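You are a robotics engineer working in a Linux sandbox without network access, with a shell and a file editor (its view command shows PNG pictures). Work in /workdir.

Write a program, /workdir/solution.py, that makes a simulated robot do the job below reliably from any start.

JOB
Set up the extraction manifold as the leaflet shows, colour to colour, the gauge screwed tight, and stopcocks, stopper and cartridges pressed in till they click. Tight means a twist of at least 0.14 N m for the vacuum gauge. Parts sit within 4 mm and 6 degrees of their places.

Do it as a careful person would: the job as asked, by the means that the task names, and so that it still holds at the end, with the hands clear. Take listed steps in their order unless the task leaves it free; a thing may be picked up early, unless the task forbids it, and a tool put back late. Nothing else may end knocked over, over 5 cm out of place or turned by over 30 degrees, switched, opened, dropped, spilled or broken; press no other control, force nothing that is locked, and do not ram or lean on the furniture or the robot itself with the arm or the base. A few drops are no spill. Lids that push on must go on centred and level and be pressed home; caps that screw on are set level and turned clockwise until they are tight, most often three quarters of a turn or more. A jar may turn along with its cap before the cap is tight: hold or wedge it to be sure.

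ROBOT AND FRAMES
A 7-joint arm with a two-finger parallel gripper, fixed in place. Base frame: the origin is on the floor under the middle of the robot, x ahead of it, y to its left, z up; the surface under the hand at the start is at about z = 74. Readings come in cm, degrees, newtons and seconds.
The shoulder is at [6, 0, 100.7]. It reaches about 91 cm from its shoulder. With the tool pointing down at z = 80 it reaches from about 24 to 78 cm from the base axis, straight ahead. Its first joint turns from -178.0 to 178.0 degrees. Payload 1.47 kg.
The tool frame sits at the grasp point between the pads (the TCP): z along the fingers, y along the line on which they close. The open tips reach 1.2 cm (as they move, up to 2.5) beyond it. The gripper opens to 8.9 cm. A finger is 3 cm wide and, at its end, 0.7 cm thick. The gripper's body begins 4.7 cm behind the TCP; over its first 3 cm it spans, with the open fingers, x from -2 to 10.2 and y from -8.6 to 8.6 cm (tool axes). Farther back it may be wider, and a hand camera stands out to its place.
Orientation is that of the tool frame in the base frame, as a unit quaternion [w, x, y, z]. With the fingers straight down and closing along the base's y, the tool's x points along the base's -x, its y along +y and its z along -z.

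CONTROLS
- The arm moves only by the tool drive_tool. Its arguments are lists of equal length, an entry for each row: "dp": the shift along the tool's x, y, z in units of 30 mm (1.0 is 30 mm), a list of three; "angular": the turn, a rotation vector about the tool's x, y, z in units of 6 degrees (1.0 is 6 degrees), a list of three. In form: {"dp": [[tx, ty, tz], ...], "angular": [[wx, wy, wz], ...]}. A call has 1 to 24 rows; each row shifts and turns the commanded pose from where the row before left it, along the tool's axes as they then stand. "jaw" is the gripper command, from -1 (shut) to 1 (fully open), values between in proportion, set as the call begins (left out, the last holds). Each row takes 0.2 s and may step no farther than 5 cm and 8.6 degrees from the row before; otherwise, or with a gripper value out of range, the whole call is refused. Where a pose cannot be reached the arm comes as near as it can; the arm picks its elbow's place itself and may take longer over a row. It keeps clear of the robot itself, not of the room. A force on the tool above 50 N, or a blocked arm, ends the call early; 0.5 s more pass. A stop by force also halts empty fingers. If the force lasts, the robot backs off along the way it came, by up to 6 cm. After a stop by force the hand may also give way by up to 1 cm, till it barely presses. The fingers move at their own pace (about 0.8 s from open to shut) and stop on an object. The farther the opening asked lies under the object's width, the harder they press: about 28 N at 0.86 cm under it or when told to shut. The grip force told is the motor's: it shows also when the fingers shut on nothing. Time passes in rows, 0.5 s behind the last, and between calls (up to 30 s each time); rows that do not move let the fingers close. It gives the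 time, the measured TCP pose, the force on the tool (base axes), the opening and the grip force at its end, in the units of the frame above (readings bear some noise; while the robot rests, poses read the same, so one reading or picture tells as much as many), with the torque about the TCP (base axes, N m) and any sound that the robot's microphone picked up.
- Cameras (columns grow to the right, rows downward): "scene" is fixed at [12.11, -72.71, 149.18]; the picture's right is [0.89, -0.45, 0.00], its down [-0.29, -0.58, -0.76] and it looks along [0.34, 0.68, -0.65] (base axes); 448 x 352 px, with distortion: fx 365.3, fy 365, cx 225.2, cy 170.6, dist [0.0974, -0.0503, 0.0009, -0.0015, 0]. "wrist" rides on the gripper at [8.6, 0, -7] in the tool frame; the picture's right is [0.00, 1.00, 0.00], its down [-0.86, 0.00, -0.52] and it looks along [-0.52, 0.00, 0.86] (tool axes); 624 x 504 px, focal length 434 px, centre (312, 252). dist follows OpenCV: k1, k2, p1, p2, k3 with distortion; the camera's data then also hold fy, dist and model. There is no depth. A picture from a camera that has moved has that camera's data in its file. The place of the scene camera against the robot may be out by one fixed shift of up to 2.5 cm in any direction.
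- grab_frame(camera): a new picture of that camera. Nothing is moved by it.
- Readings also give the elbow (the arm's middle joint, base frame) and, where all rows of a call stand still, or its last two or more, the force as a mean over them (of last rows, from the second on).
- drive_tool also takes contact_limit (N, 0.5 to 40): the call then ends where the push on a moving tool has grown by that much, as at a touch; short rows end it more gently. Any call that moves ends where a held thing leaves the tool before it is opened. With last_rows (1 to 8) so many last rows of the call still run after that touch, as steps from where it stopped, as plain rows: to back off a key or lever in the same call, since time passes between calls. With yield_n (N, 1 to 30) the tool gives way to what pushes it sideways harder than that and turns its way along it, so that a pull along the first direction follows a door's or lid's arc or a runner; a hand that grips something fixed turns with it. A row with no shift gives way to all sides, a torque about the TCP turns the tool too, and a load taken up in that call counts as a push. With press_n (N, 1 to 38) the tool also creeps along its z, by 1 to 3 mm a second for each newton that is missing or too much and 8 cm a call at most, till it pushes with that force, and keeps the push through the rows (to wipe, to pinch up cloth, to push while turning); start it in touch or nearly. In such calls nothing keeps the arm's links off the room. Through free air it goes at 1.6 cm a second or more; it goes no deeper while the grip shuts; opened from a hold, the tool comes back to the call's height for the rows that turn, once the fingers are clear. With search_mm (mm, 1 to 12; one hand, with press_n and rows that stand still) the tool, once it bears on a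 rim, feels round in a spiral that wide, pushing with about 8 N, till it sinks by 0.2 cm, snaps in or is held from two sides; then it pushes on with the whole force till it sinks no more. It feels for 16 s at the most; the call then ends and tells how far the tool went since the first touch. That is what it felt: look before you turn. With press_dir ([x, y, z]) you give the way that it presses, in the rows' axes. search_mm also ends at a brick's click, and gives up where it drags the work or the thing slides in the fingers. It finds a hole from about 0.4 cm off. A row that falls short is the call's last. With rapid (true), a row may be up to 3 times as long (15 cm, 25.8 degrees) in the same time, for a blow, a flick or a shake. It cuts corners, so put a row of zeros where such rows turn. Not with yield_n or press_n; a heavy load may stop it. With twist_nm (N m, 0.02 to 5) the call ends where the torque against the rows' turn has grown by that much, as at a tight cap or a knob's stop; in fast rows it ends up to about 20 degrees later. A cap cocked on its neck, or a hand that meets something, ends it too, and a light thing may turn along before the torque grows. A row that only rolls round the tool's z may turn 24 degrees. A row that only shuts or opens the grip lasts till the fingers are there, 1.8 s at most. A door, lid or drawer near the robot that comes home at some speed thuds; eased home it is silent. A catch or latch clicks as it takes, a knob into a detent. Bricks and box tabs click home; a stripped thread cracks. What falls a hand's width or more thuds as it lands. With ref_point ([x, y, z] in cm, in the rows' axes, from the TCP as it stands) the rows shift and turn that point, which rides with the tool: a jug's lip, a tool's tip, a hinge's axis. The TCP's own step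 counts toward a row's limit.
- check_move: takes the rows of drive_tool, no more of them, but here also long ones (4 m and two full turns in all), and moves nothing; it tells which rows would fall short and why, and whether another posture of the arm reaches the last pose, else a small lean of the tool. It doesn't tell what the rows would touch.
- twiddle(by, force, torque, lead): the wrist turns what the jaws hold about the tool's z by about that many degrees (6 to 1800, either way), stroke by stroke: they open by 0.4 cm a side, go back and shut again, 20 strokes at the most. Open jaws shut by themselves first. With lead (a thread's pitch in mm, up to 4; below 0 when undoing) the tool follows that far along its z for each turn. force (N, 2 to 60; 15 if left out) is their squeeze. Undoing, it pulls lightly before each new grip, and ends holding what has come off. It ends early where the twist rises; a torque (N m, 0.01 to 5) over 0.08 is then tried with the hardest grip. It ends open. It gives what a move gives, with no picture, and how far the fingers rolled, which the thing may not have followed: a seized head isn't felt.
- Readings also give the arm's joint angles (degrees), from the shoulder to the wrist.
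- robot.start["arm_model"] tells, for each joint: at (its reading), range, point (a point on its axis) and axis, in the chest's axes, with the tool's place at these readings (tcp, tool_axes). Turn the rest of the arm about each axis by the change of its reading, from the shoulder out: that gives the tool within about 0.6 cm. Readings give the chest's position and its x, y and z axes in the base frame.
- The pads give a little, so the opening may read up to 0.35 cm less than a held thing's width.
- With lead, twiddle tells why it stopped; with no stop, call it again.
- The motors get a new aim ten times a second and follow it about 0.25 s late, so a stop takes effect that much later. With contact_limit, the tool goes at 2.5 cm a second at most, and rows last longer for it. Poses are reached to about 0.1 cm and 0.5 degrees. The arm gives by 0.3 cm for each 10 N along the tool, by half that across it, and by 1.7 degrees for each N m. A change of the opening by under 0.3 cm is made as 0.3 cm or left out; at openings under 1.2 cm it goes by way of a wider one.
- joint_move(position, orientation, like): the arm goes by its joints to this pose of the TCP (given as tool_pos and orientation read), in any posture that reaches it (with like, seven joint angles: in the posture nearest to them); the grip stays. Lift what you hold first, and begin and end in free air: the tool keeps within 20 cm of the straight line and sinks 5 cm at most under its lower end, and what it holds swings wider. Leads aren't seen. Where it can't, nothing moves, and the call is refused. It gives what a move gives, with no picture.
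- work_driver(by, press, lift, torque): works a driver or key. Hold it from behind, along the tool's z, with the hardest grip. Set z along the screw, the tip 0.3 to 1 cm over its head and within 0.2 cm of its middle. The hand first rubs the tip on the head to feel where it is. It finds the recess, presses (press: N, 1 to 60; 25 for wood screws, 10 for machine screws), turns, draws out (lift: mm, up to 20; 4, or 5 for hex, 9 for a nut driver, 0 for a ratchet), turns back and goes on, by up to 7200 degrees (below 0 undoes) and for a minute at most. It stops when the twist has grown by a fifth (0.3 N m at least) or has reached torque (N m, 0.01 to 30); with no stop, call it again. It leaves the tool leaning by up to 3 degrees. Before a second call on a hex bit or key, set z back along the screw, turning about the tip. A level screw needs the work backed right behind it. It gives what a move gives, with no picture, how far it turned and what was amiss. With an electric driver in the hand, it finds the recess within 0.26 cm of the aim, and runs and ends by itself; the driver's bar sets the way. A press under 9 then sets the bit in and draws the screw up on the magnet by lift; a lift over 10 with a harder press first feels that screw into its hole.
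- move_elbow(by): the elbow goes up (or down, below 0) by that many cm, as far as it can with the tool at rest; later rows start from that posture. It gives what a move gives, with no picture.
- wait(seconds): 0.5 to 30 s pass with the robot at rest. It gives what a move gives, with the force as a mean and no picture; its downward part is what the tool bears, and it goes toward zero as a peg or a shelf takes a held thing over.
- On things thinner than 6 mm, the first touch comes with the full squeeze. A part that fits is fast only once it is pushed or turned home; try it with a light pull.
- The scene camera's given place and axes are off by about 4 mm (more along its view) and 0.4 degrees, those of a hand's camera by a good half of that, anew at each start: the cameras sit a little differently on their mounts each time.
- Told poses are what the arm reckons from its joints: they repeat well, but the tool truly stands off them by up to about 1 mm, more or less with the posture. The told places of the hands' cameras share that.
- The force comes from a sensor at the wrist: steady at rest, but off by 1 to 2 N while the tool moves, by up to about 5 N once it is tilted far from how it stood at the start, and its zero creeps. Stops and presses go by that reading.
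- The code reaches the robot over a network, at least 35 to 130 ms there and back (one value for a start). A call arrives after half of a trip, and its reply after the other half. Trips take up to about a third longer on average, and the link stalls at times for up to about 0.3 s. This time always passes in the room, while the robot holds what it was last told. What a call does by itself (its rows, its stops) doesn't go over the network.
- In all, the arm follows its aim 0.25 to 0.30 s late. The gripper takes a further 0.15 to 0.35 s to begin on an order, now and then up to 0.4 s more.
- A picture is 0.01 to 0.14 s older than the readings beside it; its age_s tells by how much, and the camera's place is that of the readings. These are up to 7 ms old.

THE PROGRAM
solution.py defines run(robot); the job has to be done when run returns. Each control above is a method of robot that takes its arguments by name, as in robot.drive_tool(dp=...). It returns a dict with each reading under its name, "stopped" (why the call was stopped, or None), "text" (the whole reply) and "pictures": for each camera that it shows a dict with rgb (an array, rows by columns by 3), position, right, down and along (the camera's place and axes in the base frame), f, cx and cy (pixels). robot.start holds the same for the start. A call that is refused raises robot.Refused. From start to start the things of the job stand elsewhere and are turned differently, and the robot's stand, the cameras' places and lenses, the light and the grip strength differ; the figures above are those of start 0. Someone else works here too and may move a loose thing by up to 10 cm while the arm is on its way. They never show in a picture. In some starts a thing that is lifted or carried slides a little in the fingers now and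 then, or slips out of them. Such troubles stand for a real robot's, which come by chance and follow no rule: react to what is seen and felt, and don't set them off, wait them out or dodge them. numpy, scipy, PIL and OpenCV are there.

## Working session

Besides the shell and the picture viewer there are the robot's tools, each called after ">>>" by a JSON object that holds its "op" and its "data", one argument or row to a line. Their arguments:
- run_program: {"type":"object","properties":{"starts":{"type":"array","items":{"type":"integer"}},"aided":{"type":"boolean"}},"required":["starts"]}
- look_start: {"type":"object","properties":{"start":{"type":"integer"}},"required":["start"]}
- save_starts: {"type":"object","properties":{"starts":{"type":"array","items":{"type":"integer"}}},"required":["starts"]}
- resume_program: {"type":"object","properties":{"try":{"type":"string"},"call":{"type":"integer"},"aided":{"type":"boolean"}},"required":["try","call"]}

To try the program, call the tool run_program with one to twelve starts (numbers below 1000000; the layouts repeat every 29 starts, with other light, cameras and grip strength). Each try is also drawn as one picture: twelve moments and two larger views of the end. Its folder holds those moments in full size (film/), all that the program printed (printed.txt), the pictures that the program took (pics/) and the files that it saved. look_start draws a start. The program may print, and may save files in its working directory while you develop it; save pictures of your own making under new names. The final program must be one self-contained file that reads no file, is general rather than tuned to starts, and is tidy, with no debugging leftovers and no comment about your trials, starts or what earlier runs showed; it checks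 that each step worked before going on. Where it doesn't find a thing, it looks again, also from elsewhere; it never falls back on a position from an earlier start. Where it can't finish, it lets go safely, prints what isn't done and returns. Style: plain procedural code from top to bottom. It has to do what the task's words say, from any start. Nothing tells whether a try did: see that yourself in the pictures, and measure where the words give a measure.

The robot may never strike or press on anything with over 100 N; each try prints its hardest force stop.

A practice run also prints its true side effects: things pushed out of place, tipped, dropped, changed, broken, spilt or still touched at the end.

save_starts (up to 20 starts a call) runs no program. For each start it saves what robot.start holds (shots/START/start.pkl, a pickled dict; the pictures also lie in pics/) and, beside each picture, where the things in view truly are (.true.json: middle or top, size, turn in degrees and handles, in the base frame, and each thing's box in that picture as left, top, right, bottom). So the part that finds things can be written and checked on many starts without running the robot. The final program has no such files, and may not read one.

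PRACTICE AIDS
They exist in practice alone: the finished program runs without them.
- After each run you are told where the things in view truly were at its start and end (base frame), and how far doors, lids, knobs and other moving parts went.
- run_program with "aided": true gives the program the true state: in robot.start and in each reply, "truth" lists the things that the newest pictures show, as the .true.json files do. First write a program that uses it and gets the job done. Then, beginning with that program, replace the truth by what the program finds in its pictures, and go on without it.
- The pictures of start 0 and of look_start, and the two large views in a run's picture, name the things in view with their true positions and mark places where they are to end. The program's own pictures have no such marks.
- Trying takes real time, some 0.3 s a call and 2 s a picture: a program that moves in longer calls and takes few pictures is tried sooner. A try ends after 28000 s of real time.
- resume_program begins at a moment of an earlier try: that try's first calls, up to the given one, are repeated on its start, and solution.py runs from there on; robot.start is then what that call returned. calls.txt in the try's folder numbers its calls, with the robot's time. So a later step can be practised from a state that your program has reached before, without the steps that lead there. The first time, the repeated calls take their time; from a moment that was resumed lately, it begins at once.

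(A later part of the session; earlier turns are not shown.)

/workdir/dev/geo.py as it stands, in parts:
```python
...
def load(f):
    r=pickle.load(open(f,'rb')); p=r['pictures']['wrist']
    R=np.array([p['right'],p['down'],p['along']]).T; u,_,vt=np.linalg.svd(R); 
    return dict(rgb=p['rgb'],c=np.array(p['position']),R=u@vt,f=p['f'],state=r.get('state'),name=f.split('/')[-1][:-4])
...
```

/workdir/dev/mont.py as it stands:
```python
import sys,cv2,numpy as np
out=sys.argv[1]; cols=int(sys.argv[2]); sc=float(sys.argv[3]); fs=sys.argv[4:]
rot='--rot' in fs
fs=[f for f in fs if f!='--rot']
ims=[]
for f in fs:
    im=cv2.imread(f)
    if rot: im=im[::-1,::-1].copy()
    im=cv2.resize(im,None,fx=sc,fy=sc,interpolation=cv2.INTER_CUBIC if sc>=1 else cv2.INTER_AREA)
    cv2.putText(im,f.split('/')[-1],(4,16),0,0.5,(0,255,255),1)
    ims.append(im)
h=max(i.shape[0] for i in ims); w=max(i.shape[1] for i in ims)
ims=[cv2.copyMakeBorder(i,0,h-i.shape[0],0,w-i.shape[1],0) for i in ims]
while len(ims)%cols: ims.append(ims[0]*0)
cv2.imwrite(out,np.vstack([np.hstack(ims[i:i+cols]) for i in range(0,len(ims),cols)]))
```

```bash
cd /workdir
cat > /tmp/t.py <<'E'
import pickle,numpy as np,json,glob
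for i in range(15):
    st=pickle.load(open(f'shots/{i}/start.pkl','rb')); w=st['pictures']['wrist']
    T={t['name']:t for f in glob.glob(f'shots/{i}/pics/*.true.json') for t in json.load(open(f))['things']}
    print(i,st['tool_pos'],np.round(st['orientation'],2).tolist(),st['joint angles'],st['chest position'],{k:v for k,v in w.items() if k not in('rgb','position','right','down','along')},w['rgb'].shape,[T[k]['foot_top_z'][0] for k in T if 'rack' in k],[T[k]['yaw'] for k in T if 'red coll' in k], np.round(st['arm_model']['point'][0],1))
E
python /tmp/t.py; python dev/mont.py v/a.png 4 1 shots/{1,2,3,4,5,6,7,8,9,10,11,12}/pics/000_scene.png
```

```text
0 [37.46, 11.43, 106.34] [0.0, 0.0, 1.0, 0.0] [69.9, -37.3, -36.1, 126.6, -21.0, 85.4, -138.4] [-0.02, 0.0, 100.69] {'f': 434.1, 'cx': 312.0, 'cy': 252.0, 'age_s': 0.1} (504, 624, 3) [74.0] [-95.0] [6. 0. 0.]
1 [41.7, -6.32, 104.2] [0.0, 0.0, 1.0, -0.0] [71.1, -53.3, -53.6, 123.5, -40.4, 93.8, -151.1] [-0.01, -0.0, 100.7] {'f': 434.1, 'cx': 312.0, 'cy': 252.0, 'age_s': 0.035} (504, 624, 3) [74.0] [-88.0] [6. 0. 0.]
2 [43.63, 9.26, 103.4] [0.0, 0.0, 1.0, 0.0] [88.2, -39.5, -56.2, 121.8, -32.2, 84.0, -137.2] [0.01, 0.0, 100.69] {'f': 434.1, 'cx': 312.0, 'cy': 252.0, 'age_s': 0.035} (504, 624, 3) [74.0] [-45.0] [6. 0. 0.]
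3 [42.67, 7.57, 102.79] [0.0, -0.0, 1.0, 0.0] [83.1, -41.4, -53.6, 125.1, -32.5, 83.6, -138.5] [0.0, 0.01, 100.73] {'f': 434.1, 'cx': 312.0, 'cy': 252.0, 'age_s': 0.042} (504, 624, 3) [74.0] [-85.0] [6. 0. 0.]
4 [37.03, 12.69, 109.2] [0.0, 0.0, 1.0, 0.0] [70.1, -35.3, -33.6, 121.6, -18.6, 88.9, -137.9] [-0.01, -0.01, 100.7] {'f': 434.1, 'cx': 312.0, 'cy': 252.0, 'age_s': 0.097} (504, 624, 3) [74.0] [-83.0] [6. 0. 0.]
5 [22.33, 34.14, 105.55] [0.0, 0.0, 1.0, 0.0] [65.3, -19.6, -0.7, 122.1, -0.3, 77.5, -115.2] [0.0, 0.01, 100.7] {'f': 434.1, 'cx': 312.0, 'cy': 252.0, 'age_s': 0.035} (504, 624, 3) [74.0] [-80.0] [6. 0. 0.]
6 [44.37, 11.9, 102.76] [0.0, 0.0, 1.0, 0.0] [92.1, -35.6, -58.8, 120.5, -30.2, 81.2, -136.1] [-0.0, -0.0, 100.71] {'f': 434.1, 'cx': 312.0, 'cy': 252.0, 'age_s': 0.117} (504, 624, 3) [74.0] [-49.0] [6. 0. 0.]
7 [45.56, 6.33, 108.96] [-0.0, 0.0, 1.0, 0.0] [86.5, -35.5, -56.1, 110.5, -28.8, 91.1, -144.3] [-0.01, -0.01, 100.7] {'f': 434.1, 'cx': 312.0, 'cy': 252.0, 'age_s': 0.021} (504, 624, 3) [74.0] [-64.0] [6. 0. 0.]
8 [24.21, 45.13, 109.1] [0.0, 0.0, 1.0, 0.0] [67.6, 1.8, 0.5, 94.5, 0.0, 83.7, -111.9] [-0.0, -0.01, 100.69] {'f': 434.1, 'cx': 312.0, 'cy': 252.0, 'age_s': 0.046} (504, 624, 3) [74.0] [-46.0] [6. 0. 0.]
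9 [39.26, -24.51, 108.95] [0.0, 0.0, 1.0, 0.0] [-39.7, -12.6, 2.9, 110.1, 0.6, 82.5, 143.1] [-0.03, -0.01, 100.7] {'f': 434.1, 'cx': 312.0, 'cy': 252.0, 'age_s': 0.037} (504, 624, 3) [74.0] [-90.0] [6. 0. 0.]
10 [40.76, 6.54, 111.93] [0.0, 0.0, 1.0, 0.0] [83.3, -42.1, -46.0, 112.5, -29.2, 98.4, -138.8] [0.0, 0.01, 100.69] {'f': 434.1, 'cx': 312.0, 'cy': 252.0, 'age_s': 0.015} (504, 624, 3) [74.0] [-92.0] [6. 0. 0.]
11 [37.18, 28.21, 112.83] [0.0, 0.0, 1.0, 0.0] [41.7, -10.1, 0.4, 101.3, 0.1, 88.7, -137.9] [-0.0, 0.01, 100.69] {'f': 434.1, 'cx': 312.0, 'cy': 252.0, 'age_s': 0.02} (504, 624, 3) [74.0] [-48.0] [6. 0. 0.]
12 [38.2, 8.47, 109.46] [0.0, -0.0, 1.0, 0.0] [80.0, -44.0, -41.9, 120.3, -27.8, 94.8, -135.5] [0.01, -0.0, 100.69] {'f': 434.1, 'cx': 312.0, 'cy': 252.0, 'age_s': 0.024} (504, 624, 3) [74.0] [-48.0] [6. 0. 0.]
13 [40.38, -2.53, 107.12] [0.0, 0.0, 1.0, 0.0] [72.2, -51.0, -48.2, 121.9, -35.7, 96.2, -147.4] [0.01, -0.01, 100.7] {'f': 434.1, 'cx': 312.0, 'cy': 252.0, 'age_s': 0.042} (504, 624, 3) [74.0] [-92.0] [6. 0. 0.]
14 [40.08, -23.21, 109.2] [0.0, 0.0, 1.0, 0.0] [-41.6, -12.8, 6.3, 109.8, 1.5, 83.0, 144.6] [-0.0, 0.0, 100.7] {'f': 434.1, 'cx': 312.0, 'cy': 252.0, 'age_s': 0.038} (504, 624, 3) [74.0] [-94.0] [6. 0. 0.]
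```

View /workdir/v/a.png

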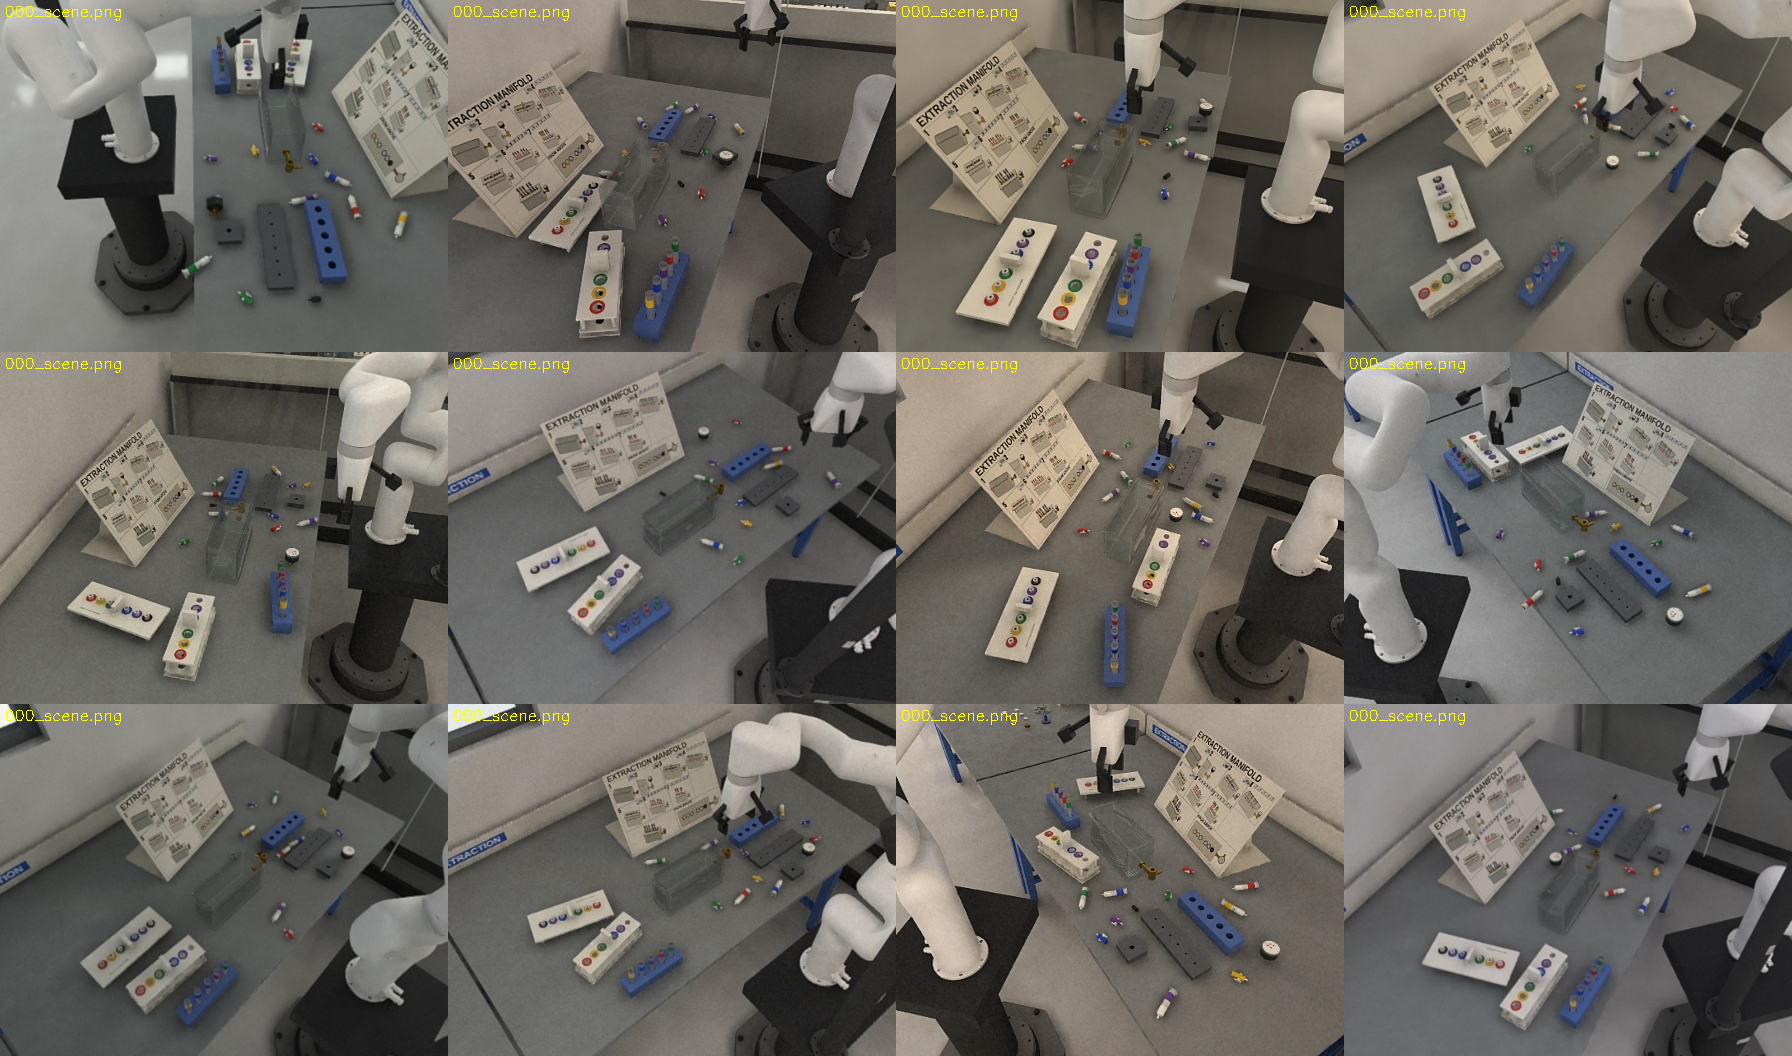

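```bash
cd /workdir && cat > /tmp/t.py <<'E'
import pickle,numpy as np,json,glob
for i in range(15):
    T={t['name']:t for f in glob.glob(f'shots/{i}/pics/*.true.json') for t in json.load(open(f))['things']}
    def pol(t): return np.degrees(np.arctan2(t['centre'][1],t['centre'][0]-6)),np.hypot(t['centre'][1],t['centre'][0]-6)
    b=[T[k]['yaw']+90 for k in T if 'tube' in k][0]
    s=[pol(t) for k,t in T.items() if 'cock' in k or 'cartr' in k]; s=np.array(s)
    ca,sa=np.cos(np.radians(b)),np.sin(np.radians(b))
    B=np.array([[(t['centre'][0]-6)*ca+t['centre'][1]*sa,-(t['centre'][0]-6)*sa+t['centre'][1]*ca] for k,t in T.items() if 'cock' in k or 'cartr' in k])
    print(i,'bench',b,'small az',s[:,0].min().round(),s[:,0].max().round(),'r',s[:,1].min().round(),s[:,1].max().round(),'depth',B[:,0].min().round(),B[:,0].max().round(),'lat',B[:,1].min().round(),B[:,1].max().round(),{k.split()[-1]:np.round(pol(t)).tolist() for k,t in T.items() if k in('collection rack','manifold lid','yellow collection tube')}, [(k,t['centre'][2],t['tilt']) for k,t in T.items() if ('cock' in k or 'cartr' in k) and (t['centre'][2]>75 or t['tilt']<85)])
E
python /tmp/t.py
```

```text
0 bench -5.0 small az -48.0 20.0 r 32.0 79.0 depth 31.0 78.0 lat -34.0 19.0 {'rack': [45.0, 63.0], 'lid': [38.0, 82.0], 'tube': [59.0, 65.0]} []
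1 bench 2.0 small az -66.0 5.0 r 22.0 73.0 depth 16.0 65.0 lat -47.0 2.0 {'rack': [42.0, 47.0], 'lid': [33.0, 60.0], 'tube': [56.0, 45.0]} []
2 bench 45.0 small az 18.0 81.0 r 39.0 69.0 depth 35.0 68.0 lat -24.0 32.0 {'rack': [93.0, 73.0], 'lid': [75.0, 75.0], 'tube': [103.0, 69.0]} []
3 bench 5.0 small az -57.0 11.0 r 30.0 67.0 depth 23.0 62.0 lat -43.0 3.0 {'rack': [45.0, 55.0], 'lid': [36.0, 67.0], 'tube': [56.0, 52.0]} []
4 bench 7.0 small az -48.0 14.0 r 31.0 71.0 depth 24.0 66.0 lat -45.0 8.0 {'rack': [54.0, 73.0], 'lid': [37.0, 79.0], 'tube': [62.0, 56.0]} [('yellow extraction cartridge', 75.5, 96)]
5 bench 10.0 small az -38.0 18.0 r 35.0 65.0 depth 23.0 64.0 lat -34.0 8.0 {'rack': [49.0, 74.0], 'lid': [37.0, 87.0], 'tube': [59.0, 53.0]} [('yellow extraction cartridge', 75.4, 96)]
6 bench 41.0 small az 14.0 64.0 r 34.0 83.0 depth 32.0 78.0 lat -30.0 16.0 {'rack': [90.0, 67.0], 'lid': [83.0, 82.0], 'tube': [101.0, 64.0]} []
7 bench 26.0 small az -46.0 17.0 r 26.0 71.0 depth 17.0 63.0 lat -52.0 -5.0 {'rack': [32.0, 41.0], 'lid': [40.0, 78.0], 'tube': [59.0, 62.0]} []
8 bench 44.0 small az 11.0 68.0 r 35.0 85.0 depth 34.0 84.0 lat -33.0 17.0 {'rack': [89.0, 72.0], 'lid': [76.0, 84.0], 'tube': [98.0, 71.0]} []
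9 bench 0.0 small az -50.0 9.0 r 25.0 77.0 depth 24.0 70.0 lat -48.0 4.0 {'rack': [42.0, 56.0], 'lid': [36.0, 69.0], 'tube': [54.0, 50.0]} []
10 bench -2.0 small az -48.0 15.0 r 30.0 65.0 depth 28.0 62.0 lat -40.0 16.0 {'rack': [47.0, 63.0], 'lid': [39.0, 77.0], 'tube': [58.0, 56.0]} []
11 bench 42.0 small az 8.0 46.0 r 34.0 78.0 depth 32.0 77.0 lat -37.0 3.0 {'rack': [71.0, 42.0], 'lid': [79.0, 83.0], 'tube': [90.0, 68.0]} []
12 bench 42.0 small az -3.0 48.0 r 32.0 81.0 depth 32.0 79.0 lat -40.0 3.0 {'rack': [87.0, 63.0], 'lid': [79.0, 79.0], 'tube': [97.0, 55.0]} []
13 bench -2.0 small az -39.0 15.0 r 30.0 65.0 depth 30.0 62.0 lat -39.0 18.0 {'rack': [45.0, 55.0], 'lid': [35.0, 68.0], 'tube': [59.0, 54.0]} []
14 bench -4.0 small az -35.0 19.0 r 27.0 63.0 depth 27.0 62.0 lat -27.0 13.0 {'rack': [53.0, 64.0], 'lid': [38.0, 69.0], 'tube': [57.0, 49.0]} []
```

```bash
mkdir -p /workdir/src && cd /workdir/src && cat > a_base.py <<'E'
"""Set up the extraction manifold: gauge, rack, tubes, lid, stopper, stopcocks, cartridges.

Lengths are in cm, angles in degrees, poses are 4x4 matrices in the base frame.
"""
import itertools
import pickle  #DBG

import cv2
import numpy as np
from scipy.ndimage import gaussian_filter1d, map_coordinates

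TABLE = 74.0
X, Y, Z = np.eye(3)

STATE = {}    # the robot, its last reading, what it holds, the camera's corrections
ARM = {}      # the arm's kinematic model
THINGS = {}   # name -> pose, as last seen
DONE = set()  # names of the parts that are in their final places


# ---------------------------------------------------------------- geometry

def unit(v):
    return v / np.maximum(np.linalg.norm(v, axis=-1, keepdims=True), 1e-9)


def way(angle):
    """Level unit vector that points along this heading."""
    return np.array([np.cos(np.radians(angle)), np.sin(np.radians(angle)), 0.0])


def heading(v):
    return np.degrees(np.arctan2(v[1], v[0]))


def wrap(angle):
    return (angle + 180.0) % 360.0 - 180.0


def frame(rotation=np.eye(3), origin=(0, 0, 0)):
    pose = np.eye(4)
    pose[:3, :3], pose[:3, 3] = rotation, origin
    return pose


def turn(axis, angle):
    return frame(cv2.Rodrigues(np.radians(angle) * np.asarray(axis, float))[0])


def shift(v):
    return frame(origin=v)


def inverse(pose):
    return frame(pose[:3, :3].T, -pose[:3, :3].T @ pose[:3, 3])


def apply(pose, points):
    return np.asarray(points, float) @ pose[:3, :3].T + pose[:3, 3]


def turn_between(a, b):
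    """Rotation vector from pose a to pose b, in a's axes and in degrees."""
    return np.degrees(cv2.Rodrigues(a[:3, :3].T @ b[:3, :3])[0].ravel())


def apart(a, b):
    return np.linalg.norm(a[:3, 3] - b[:3, 3])


def level(origin, angle):
    """Upright pose whose x axis points along this heading."""
    return shift(origin) @ turn(Z, angle)


def hand(angle, pitch=0.0, roll=0.0):
    """Tool orientation: camera side along this heading; pitch leans the fingers that way."""
    return turn(Z, angle) @ turn(X, 180 + roll) @ turn(Y, pitch)


def bearing(point):
    """Heading and distance of a point from the arm's first axis."""
    v = point[:2] - ARM["points"][0, :2]
    return heading(v), np.hypot(*v)


# ---------------------------------------------------------------- kinematics

def load_arm(start):
    model = start["arm_model"]
    chest = frame(np.array(start["chest axes"]).T, start["chest position"])
    axes = unit(np.array(model["axis"]) @ chest[:3, :3].T)
    cross = np.array([np.cross(np.eye(3), axis) for axis in axes])
    ARM.update(zero=np.radians(model["at"]), limits=np.radians(model["range"]),
               points=apply(chest, model["point"]), axes=axes, cross=cross, cross2=cross @ cross,
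               tool=chest @ frame(np.array(model["tool_axes"]).T, model["tcp"]))


def forward(joints):
    """Tool pose, and a point on and the direction of each joint's axis."""
    change = (joints - ARM["zero"])[:, None, None]
    turns = np.eye(3) + np.sin(change) * ARM["cross"] + (1 - np.cos(change)) * ARM["cross2"]
    rotation, offset = np.eye(3), np.zeros(3)
    points, axes = np.empty((7, 3)), np.empty((7, 3))
    for i in range(7):
        points[i] = rotation @ ARM["points"][i] + offset
        axes[i] = rotation @ ARM["axes"][i]
        rotation = rotation @ turns[i]
        offset = points[i] - rotation @ ARM["points"][i]
    return frame(rotation, offset) @ ARM["tool"], points, axes


def solve(pose, joints):
    """Joint angles near these that reach the pose with the elbow up, or None."""
    margin = np.radians([8, 8, 8, 5, 12, 8, 18])
    low, high = ARM["limits"][:, 0] + margin, ARM["limits"][:, 1] - margin
    low[3] = np.radians(24)
    for i in range(36):
        tool, points, axes = forward(joints)
        error = np.r_[(pose[:3, 3] - tool[:3, 3]) / 30,
                      cv2.Rodrigues(pose[:3, :3] @ tool[:3, :3].T)[0].ravel()]
        jacobian = np.vstack([np.cross(axes, tool[:3, 3] - points).T / 30, axes.T])
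        back = jacobian.T @ np.linalg.inv(jacobian @ jacobian.T + 1e-4 * np.eye(6))
        pull = np.zeros(7)
        pull[2] = -0.7 * joints[2] * (i < 24)
        step = back @ (error - jacobian @ pull) + pull
        if np.abs(step).max() < 4e-3:
            break
        joints = np.clip(joints + step * min(1.0, 0.5 / np.abs(step).max()), low, high)
    return joints if np.linalg.norm(error) < 5e-3 and abs(joints[2]) < 0.5 else None


def posture(pose):
    """The plain elbow-up posture for a pose, or None where it is out of reach."""
    wrist = apply(pose, [0, 0, -25])
    if not 26 < np.linalg.norm(wrist - ARM["points"][1]) < 74 or bearing(wrist)[1] < 21:
        return None
    angle = bearing(wrist)[0]
    roll = wrap(angle - heading(pose[:3, 0] + pose[:3, 2] * pose[2, 0]))
    return solve(pose, np.radians([angle, 10, 0, 85, 0, 70, np.clip(roll, -150, 150)]))


def tool_pose():
    w, *v = unit(np.array(STATE["reading"]["orientation"], float))
    cross = np.cross(np.eye(3), v)
    return frame(np.eye(3) + 2 * w * cross + 2 * cross @ cross, STATE["reading"]["tool_pos"])


def joint_angles():
    return np.radians(STATE["reading"]["joint angles"])


def quaternion(pose):
    vector = cv2.Rodrigues(pose[:3, :3].copy())[0].ravel()
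    half = np.linalg.norm(vector) / 2
    return [float(np.cos(half))] + (unit(vector) * np.sin(half)).tolist()

E
cat > /tmp/survey_tail.py <<'E'

CAMERA = frame(np.array([[0, 1, 0], [-0.8559, 0, -0.5172], [-0.5172, 0, 0.8559]]).T, (8.6, 0, -7.1))
def jm(pose):
    q=posture(pose); assert q is not None
    STATE['reading']=STATE['robot'].joint_move(position=pose[:3,3].tolist(),orientation=quaternion(pose),like=np.degrees(q).tolist())
def snap(name):
    p=STATE['robot'].grab_frame(camera='wrist')['pictures']['wrist']
    pickle.dump(dict(picture=p,reading={k:v for k,v in STATE['reading'].items() if k not in('pictures','truth')}),open(name+'.pkl','wb'))
    pose=tool_pose(); cam=frame(np.array([p['right'],p['down'],p['along']]).T,p['position'])
    return inverse(pose)@cam
def station(az,r,z,tilt):
    R=hand(az,31.1+tilt); eye=ARM['points'][0]*[1,1,0]+way(az)*r+Z*z
    return shift(eye-apply(R,CAMERA[:3,3]))@R
def run(robot):
    STATE.update(robot=robot,reading=robot.start); load_arm(robot.start)
    bench=[t['yaw']+90 for t in robot.start['truth'] if 'tube' in t['name']][0]
    for i,az in enumerate(np.arange(92,bench-55,-23)):
        for k,(r,z,tilt) in enumerate([(40,113,-4),(55,115,14)][::(-1)**i]):
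            try: jm(station(az,r,z,tilt))
            except robot.Refused as e: print('refused',az,r,e); continue
            STATE['reading']=robot.drive_tool(dp=[[0,0,0]],angular=[[0,0,0]])
            m=snap(f's{i}_{r}')
    print(m[:3,3].round(2),STATE['reading']['t'])
E
cat a_base.py /tmp/survey_tail.py > ../solution.py; cd ..; cat > /tmp/t.py <<'E'
import pickle,time
exec(open('solution.py').read())
st=pickle.load(open('shots/0/start.pkl','rb')); load_arm(st); STATE['reading']=st
print(tool_pose().round(2), forward(joint_angles())[0].round(2), quaternion(tool_pose()))
for a in (92,0,-50):
  for s in [(40,113,-4),(55,115,14)]:
    t=time.time(); q=posture(station(a,*s)); print(station(a,*s)[:3,3].round(1),None if q is None else np.degrees(q).round(),time.time()-t)
for h in range(0,360,30):
    print(h,[None if (q:=posture(shift([55,0,77])@hand(h,p))) is None else np.degrees(q).round().astype(int).tolist() for p in (0,60,-30)])
E
python /tmp/t.py
```

```text
[[ -1.     0.     0.    37.46]
 [  0.     1.     0.    11.43]
 [  0.     0.    -1.   106.34]
 [  0.     0.     0.     1.  ]] [[ -1.     0.    -0.    37.43]
 [  0.     1.    -0.    11.42]
 [  0.    -0.    -1.   106.31]
 [  0.     0.     0.     1.  ]] [6.123233995736766e-17, 0.0, 1.0, 0.0]
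[  4.7  35.6 102.8] [ 92. -46.  -0. 155.  -0.  44.  -0.] 0.00203704833984375
[  4.1  53.9 103.9] [ 92. -12.  -0. 139.  -0.   8.  -0.] 0.0007810592651367188
[ 41.6  -0.  102.8] [  0. -46.  -0. 155.  -0.  44.  -0.] 0.0007393360137939453
[ 59.9  -0.  103.9] [  0. -12.  -0. 139.  -0.   8.  -0.] 0.0007233619689941406
[ 28.8 -27.3 102.8] [-50. -46.  -0. 155.  -0.  44.  -0.] 0.0007495880126953125
[ 40.7 -41.3 103.9] [-50. -12.  -0. 139.  -0.   8.  -0.] 0.0007243156433105469
0 [[0, 22, 0, 124, 0, 34, 0], [0, 45, 0, 149, 0, -74, 0], [0, 43, 0, 88, 0, 79, 0]]
30 [[0, 22, 0, 124, 0, 34, -30], None, [6, 40, -1, 93, -12, 75, -19]]
60 [[0, 22, 0, 124, 0, 34, -60], [-21, 29, 1, 127, 85, 59, -153], [10, 34, -1, 104, -25, 64, -35]]
90 [[0, 22, 0, 124, 0, 34, -90], [-22, 41, 1, 106, 56, 76, -148], [11, 27, -1, 118, -40, 49, -49]]
120 [[0, 22, 0, 124, 0, 34, -120], [-18, 56, 1, 77, 36, 97, -150], [7, 21, -1, 129, -61, 32, -60]]
150 [[0, 22, 0, 124, 0, 34, -150], None, [-1, 19, 0, 134, -88, 14, -67]]
180 [None, None, None]
210 [[0, 22, 0, 124, 0, 34, 150], None, [1, 19, 0, 134, 88, 14, 67]]
240 [[0, 22, 0, 124, 0, 34, 120], [18, 56, -1, 77, -36, 97, 150], [-7, 21, 1, 129, 60, 32, 60]]
270 [[0, 22, 0, 124, 0, 34, 90], [22, 41, -1, 106, -56, 76, 148], [-11, 27, 1, 118, 40, 49, 49]]
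300 [[0, 22, 0, 124, 0, 34, 60], [21, 29, -1, 127, -85, 59, 153], [-10, 34, 1, 104, 25, 64, 35]]
330 [[0, 22, 0, 124, 0, 34, 30], None, [-6, 40, 1, 93, 12, 75, 19]]
```

```bash
cd /workdir/src && python - <<'E'
s=open('a_base.py').read()
old=s[s.index("    return solve(pose, np.radians([angle, 10"):s.index("def tool_pose")]
new='''    found = [solve(pose, np.radians([angle, 10, 0, 85, 0, 70, np.clip(roll, -150, 150)]))]
    if pose[:3, 2] @ way(angle) > 0.2:
        found.append(solve(pose, np.radians([angle, 30, 0, 120, 0, -50, np.clip(roll, -90, 90)])))
    found = [joints for joints in found if joints is not None]
    return min(found, key=lambda joints: abs(joints[4]) + 0.6 * abs(joints[6]), default=None)


'''
open('a_base.py','w').write(s.replace(old,new))
E
cat a_base.py /tmp/survey_tail.py > ../solution.py; cd ..; python /tmp/t.py | tail -12 | head -7
```

```text
0 [[0, 22, 0, 124, 0, 34, 0], [0, 45, 0, 149, 0, -74, 0], [0, 43, 0, 88, 0, 79, 0]]
30 [[0, 22, 0, 124, 0, 34, -30], [-25, 45, 1, 139, -52, -62, -5], [6, 40, -1, 93, -12, 75, -19]]
60 [[0, 22, 0, 124, 0, 34, -60], [-21, 29, 1, 127, 85, 59, -153], [10, 34, -1, 104, -25, 64, -35]]
90 [[0, 22, 0, 124, 0, 34, -90], [-22, 41, 1, 106, 56, 76, -148], [11, 27, -1, 118, -40, 49, -49]]
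120 [[0, 22, 0, 124, 0, 34, -120], [-18, 56, 1, 77, 36, 97, -150], [7, 21, -1, 129, -61, 32, -60]]
150 [[0, 22, 0, 124, 0, 34, -150], None, [-1, 19, 0, 134, -88, 14, -67]]
180 [None, None, None]
```

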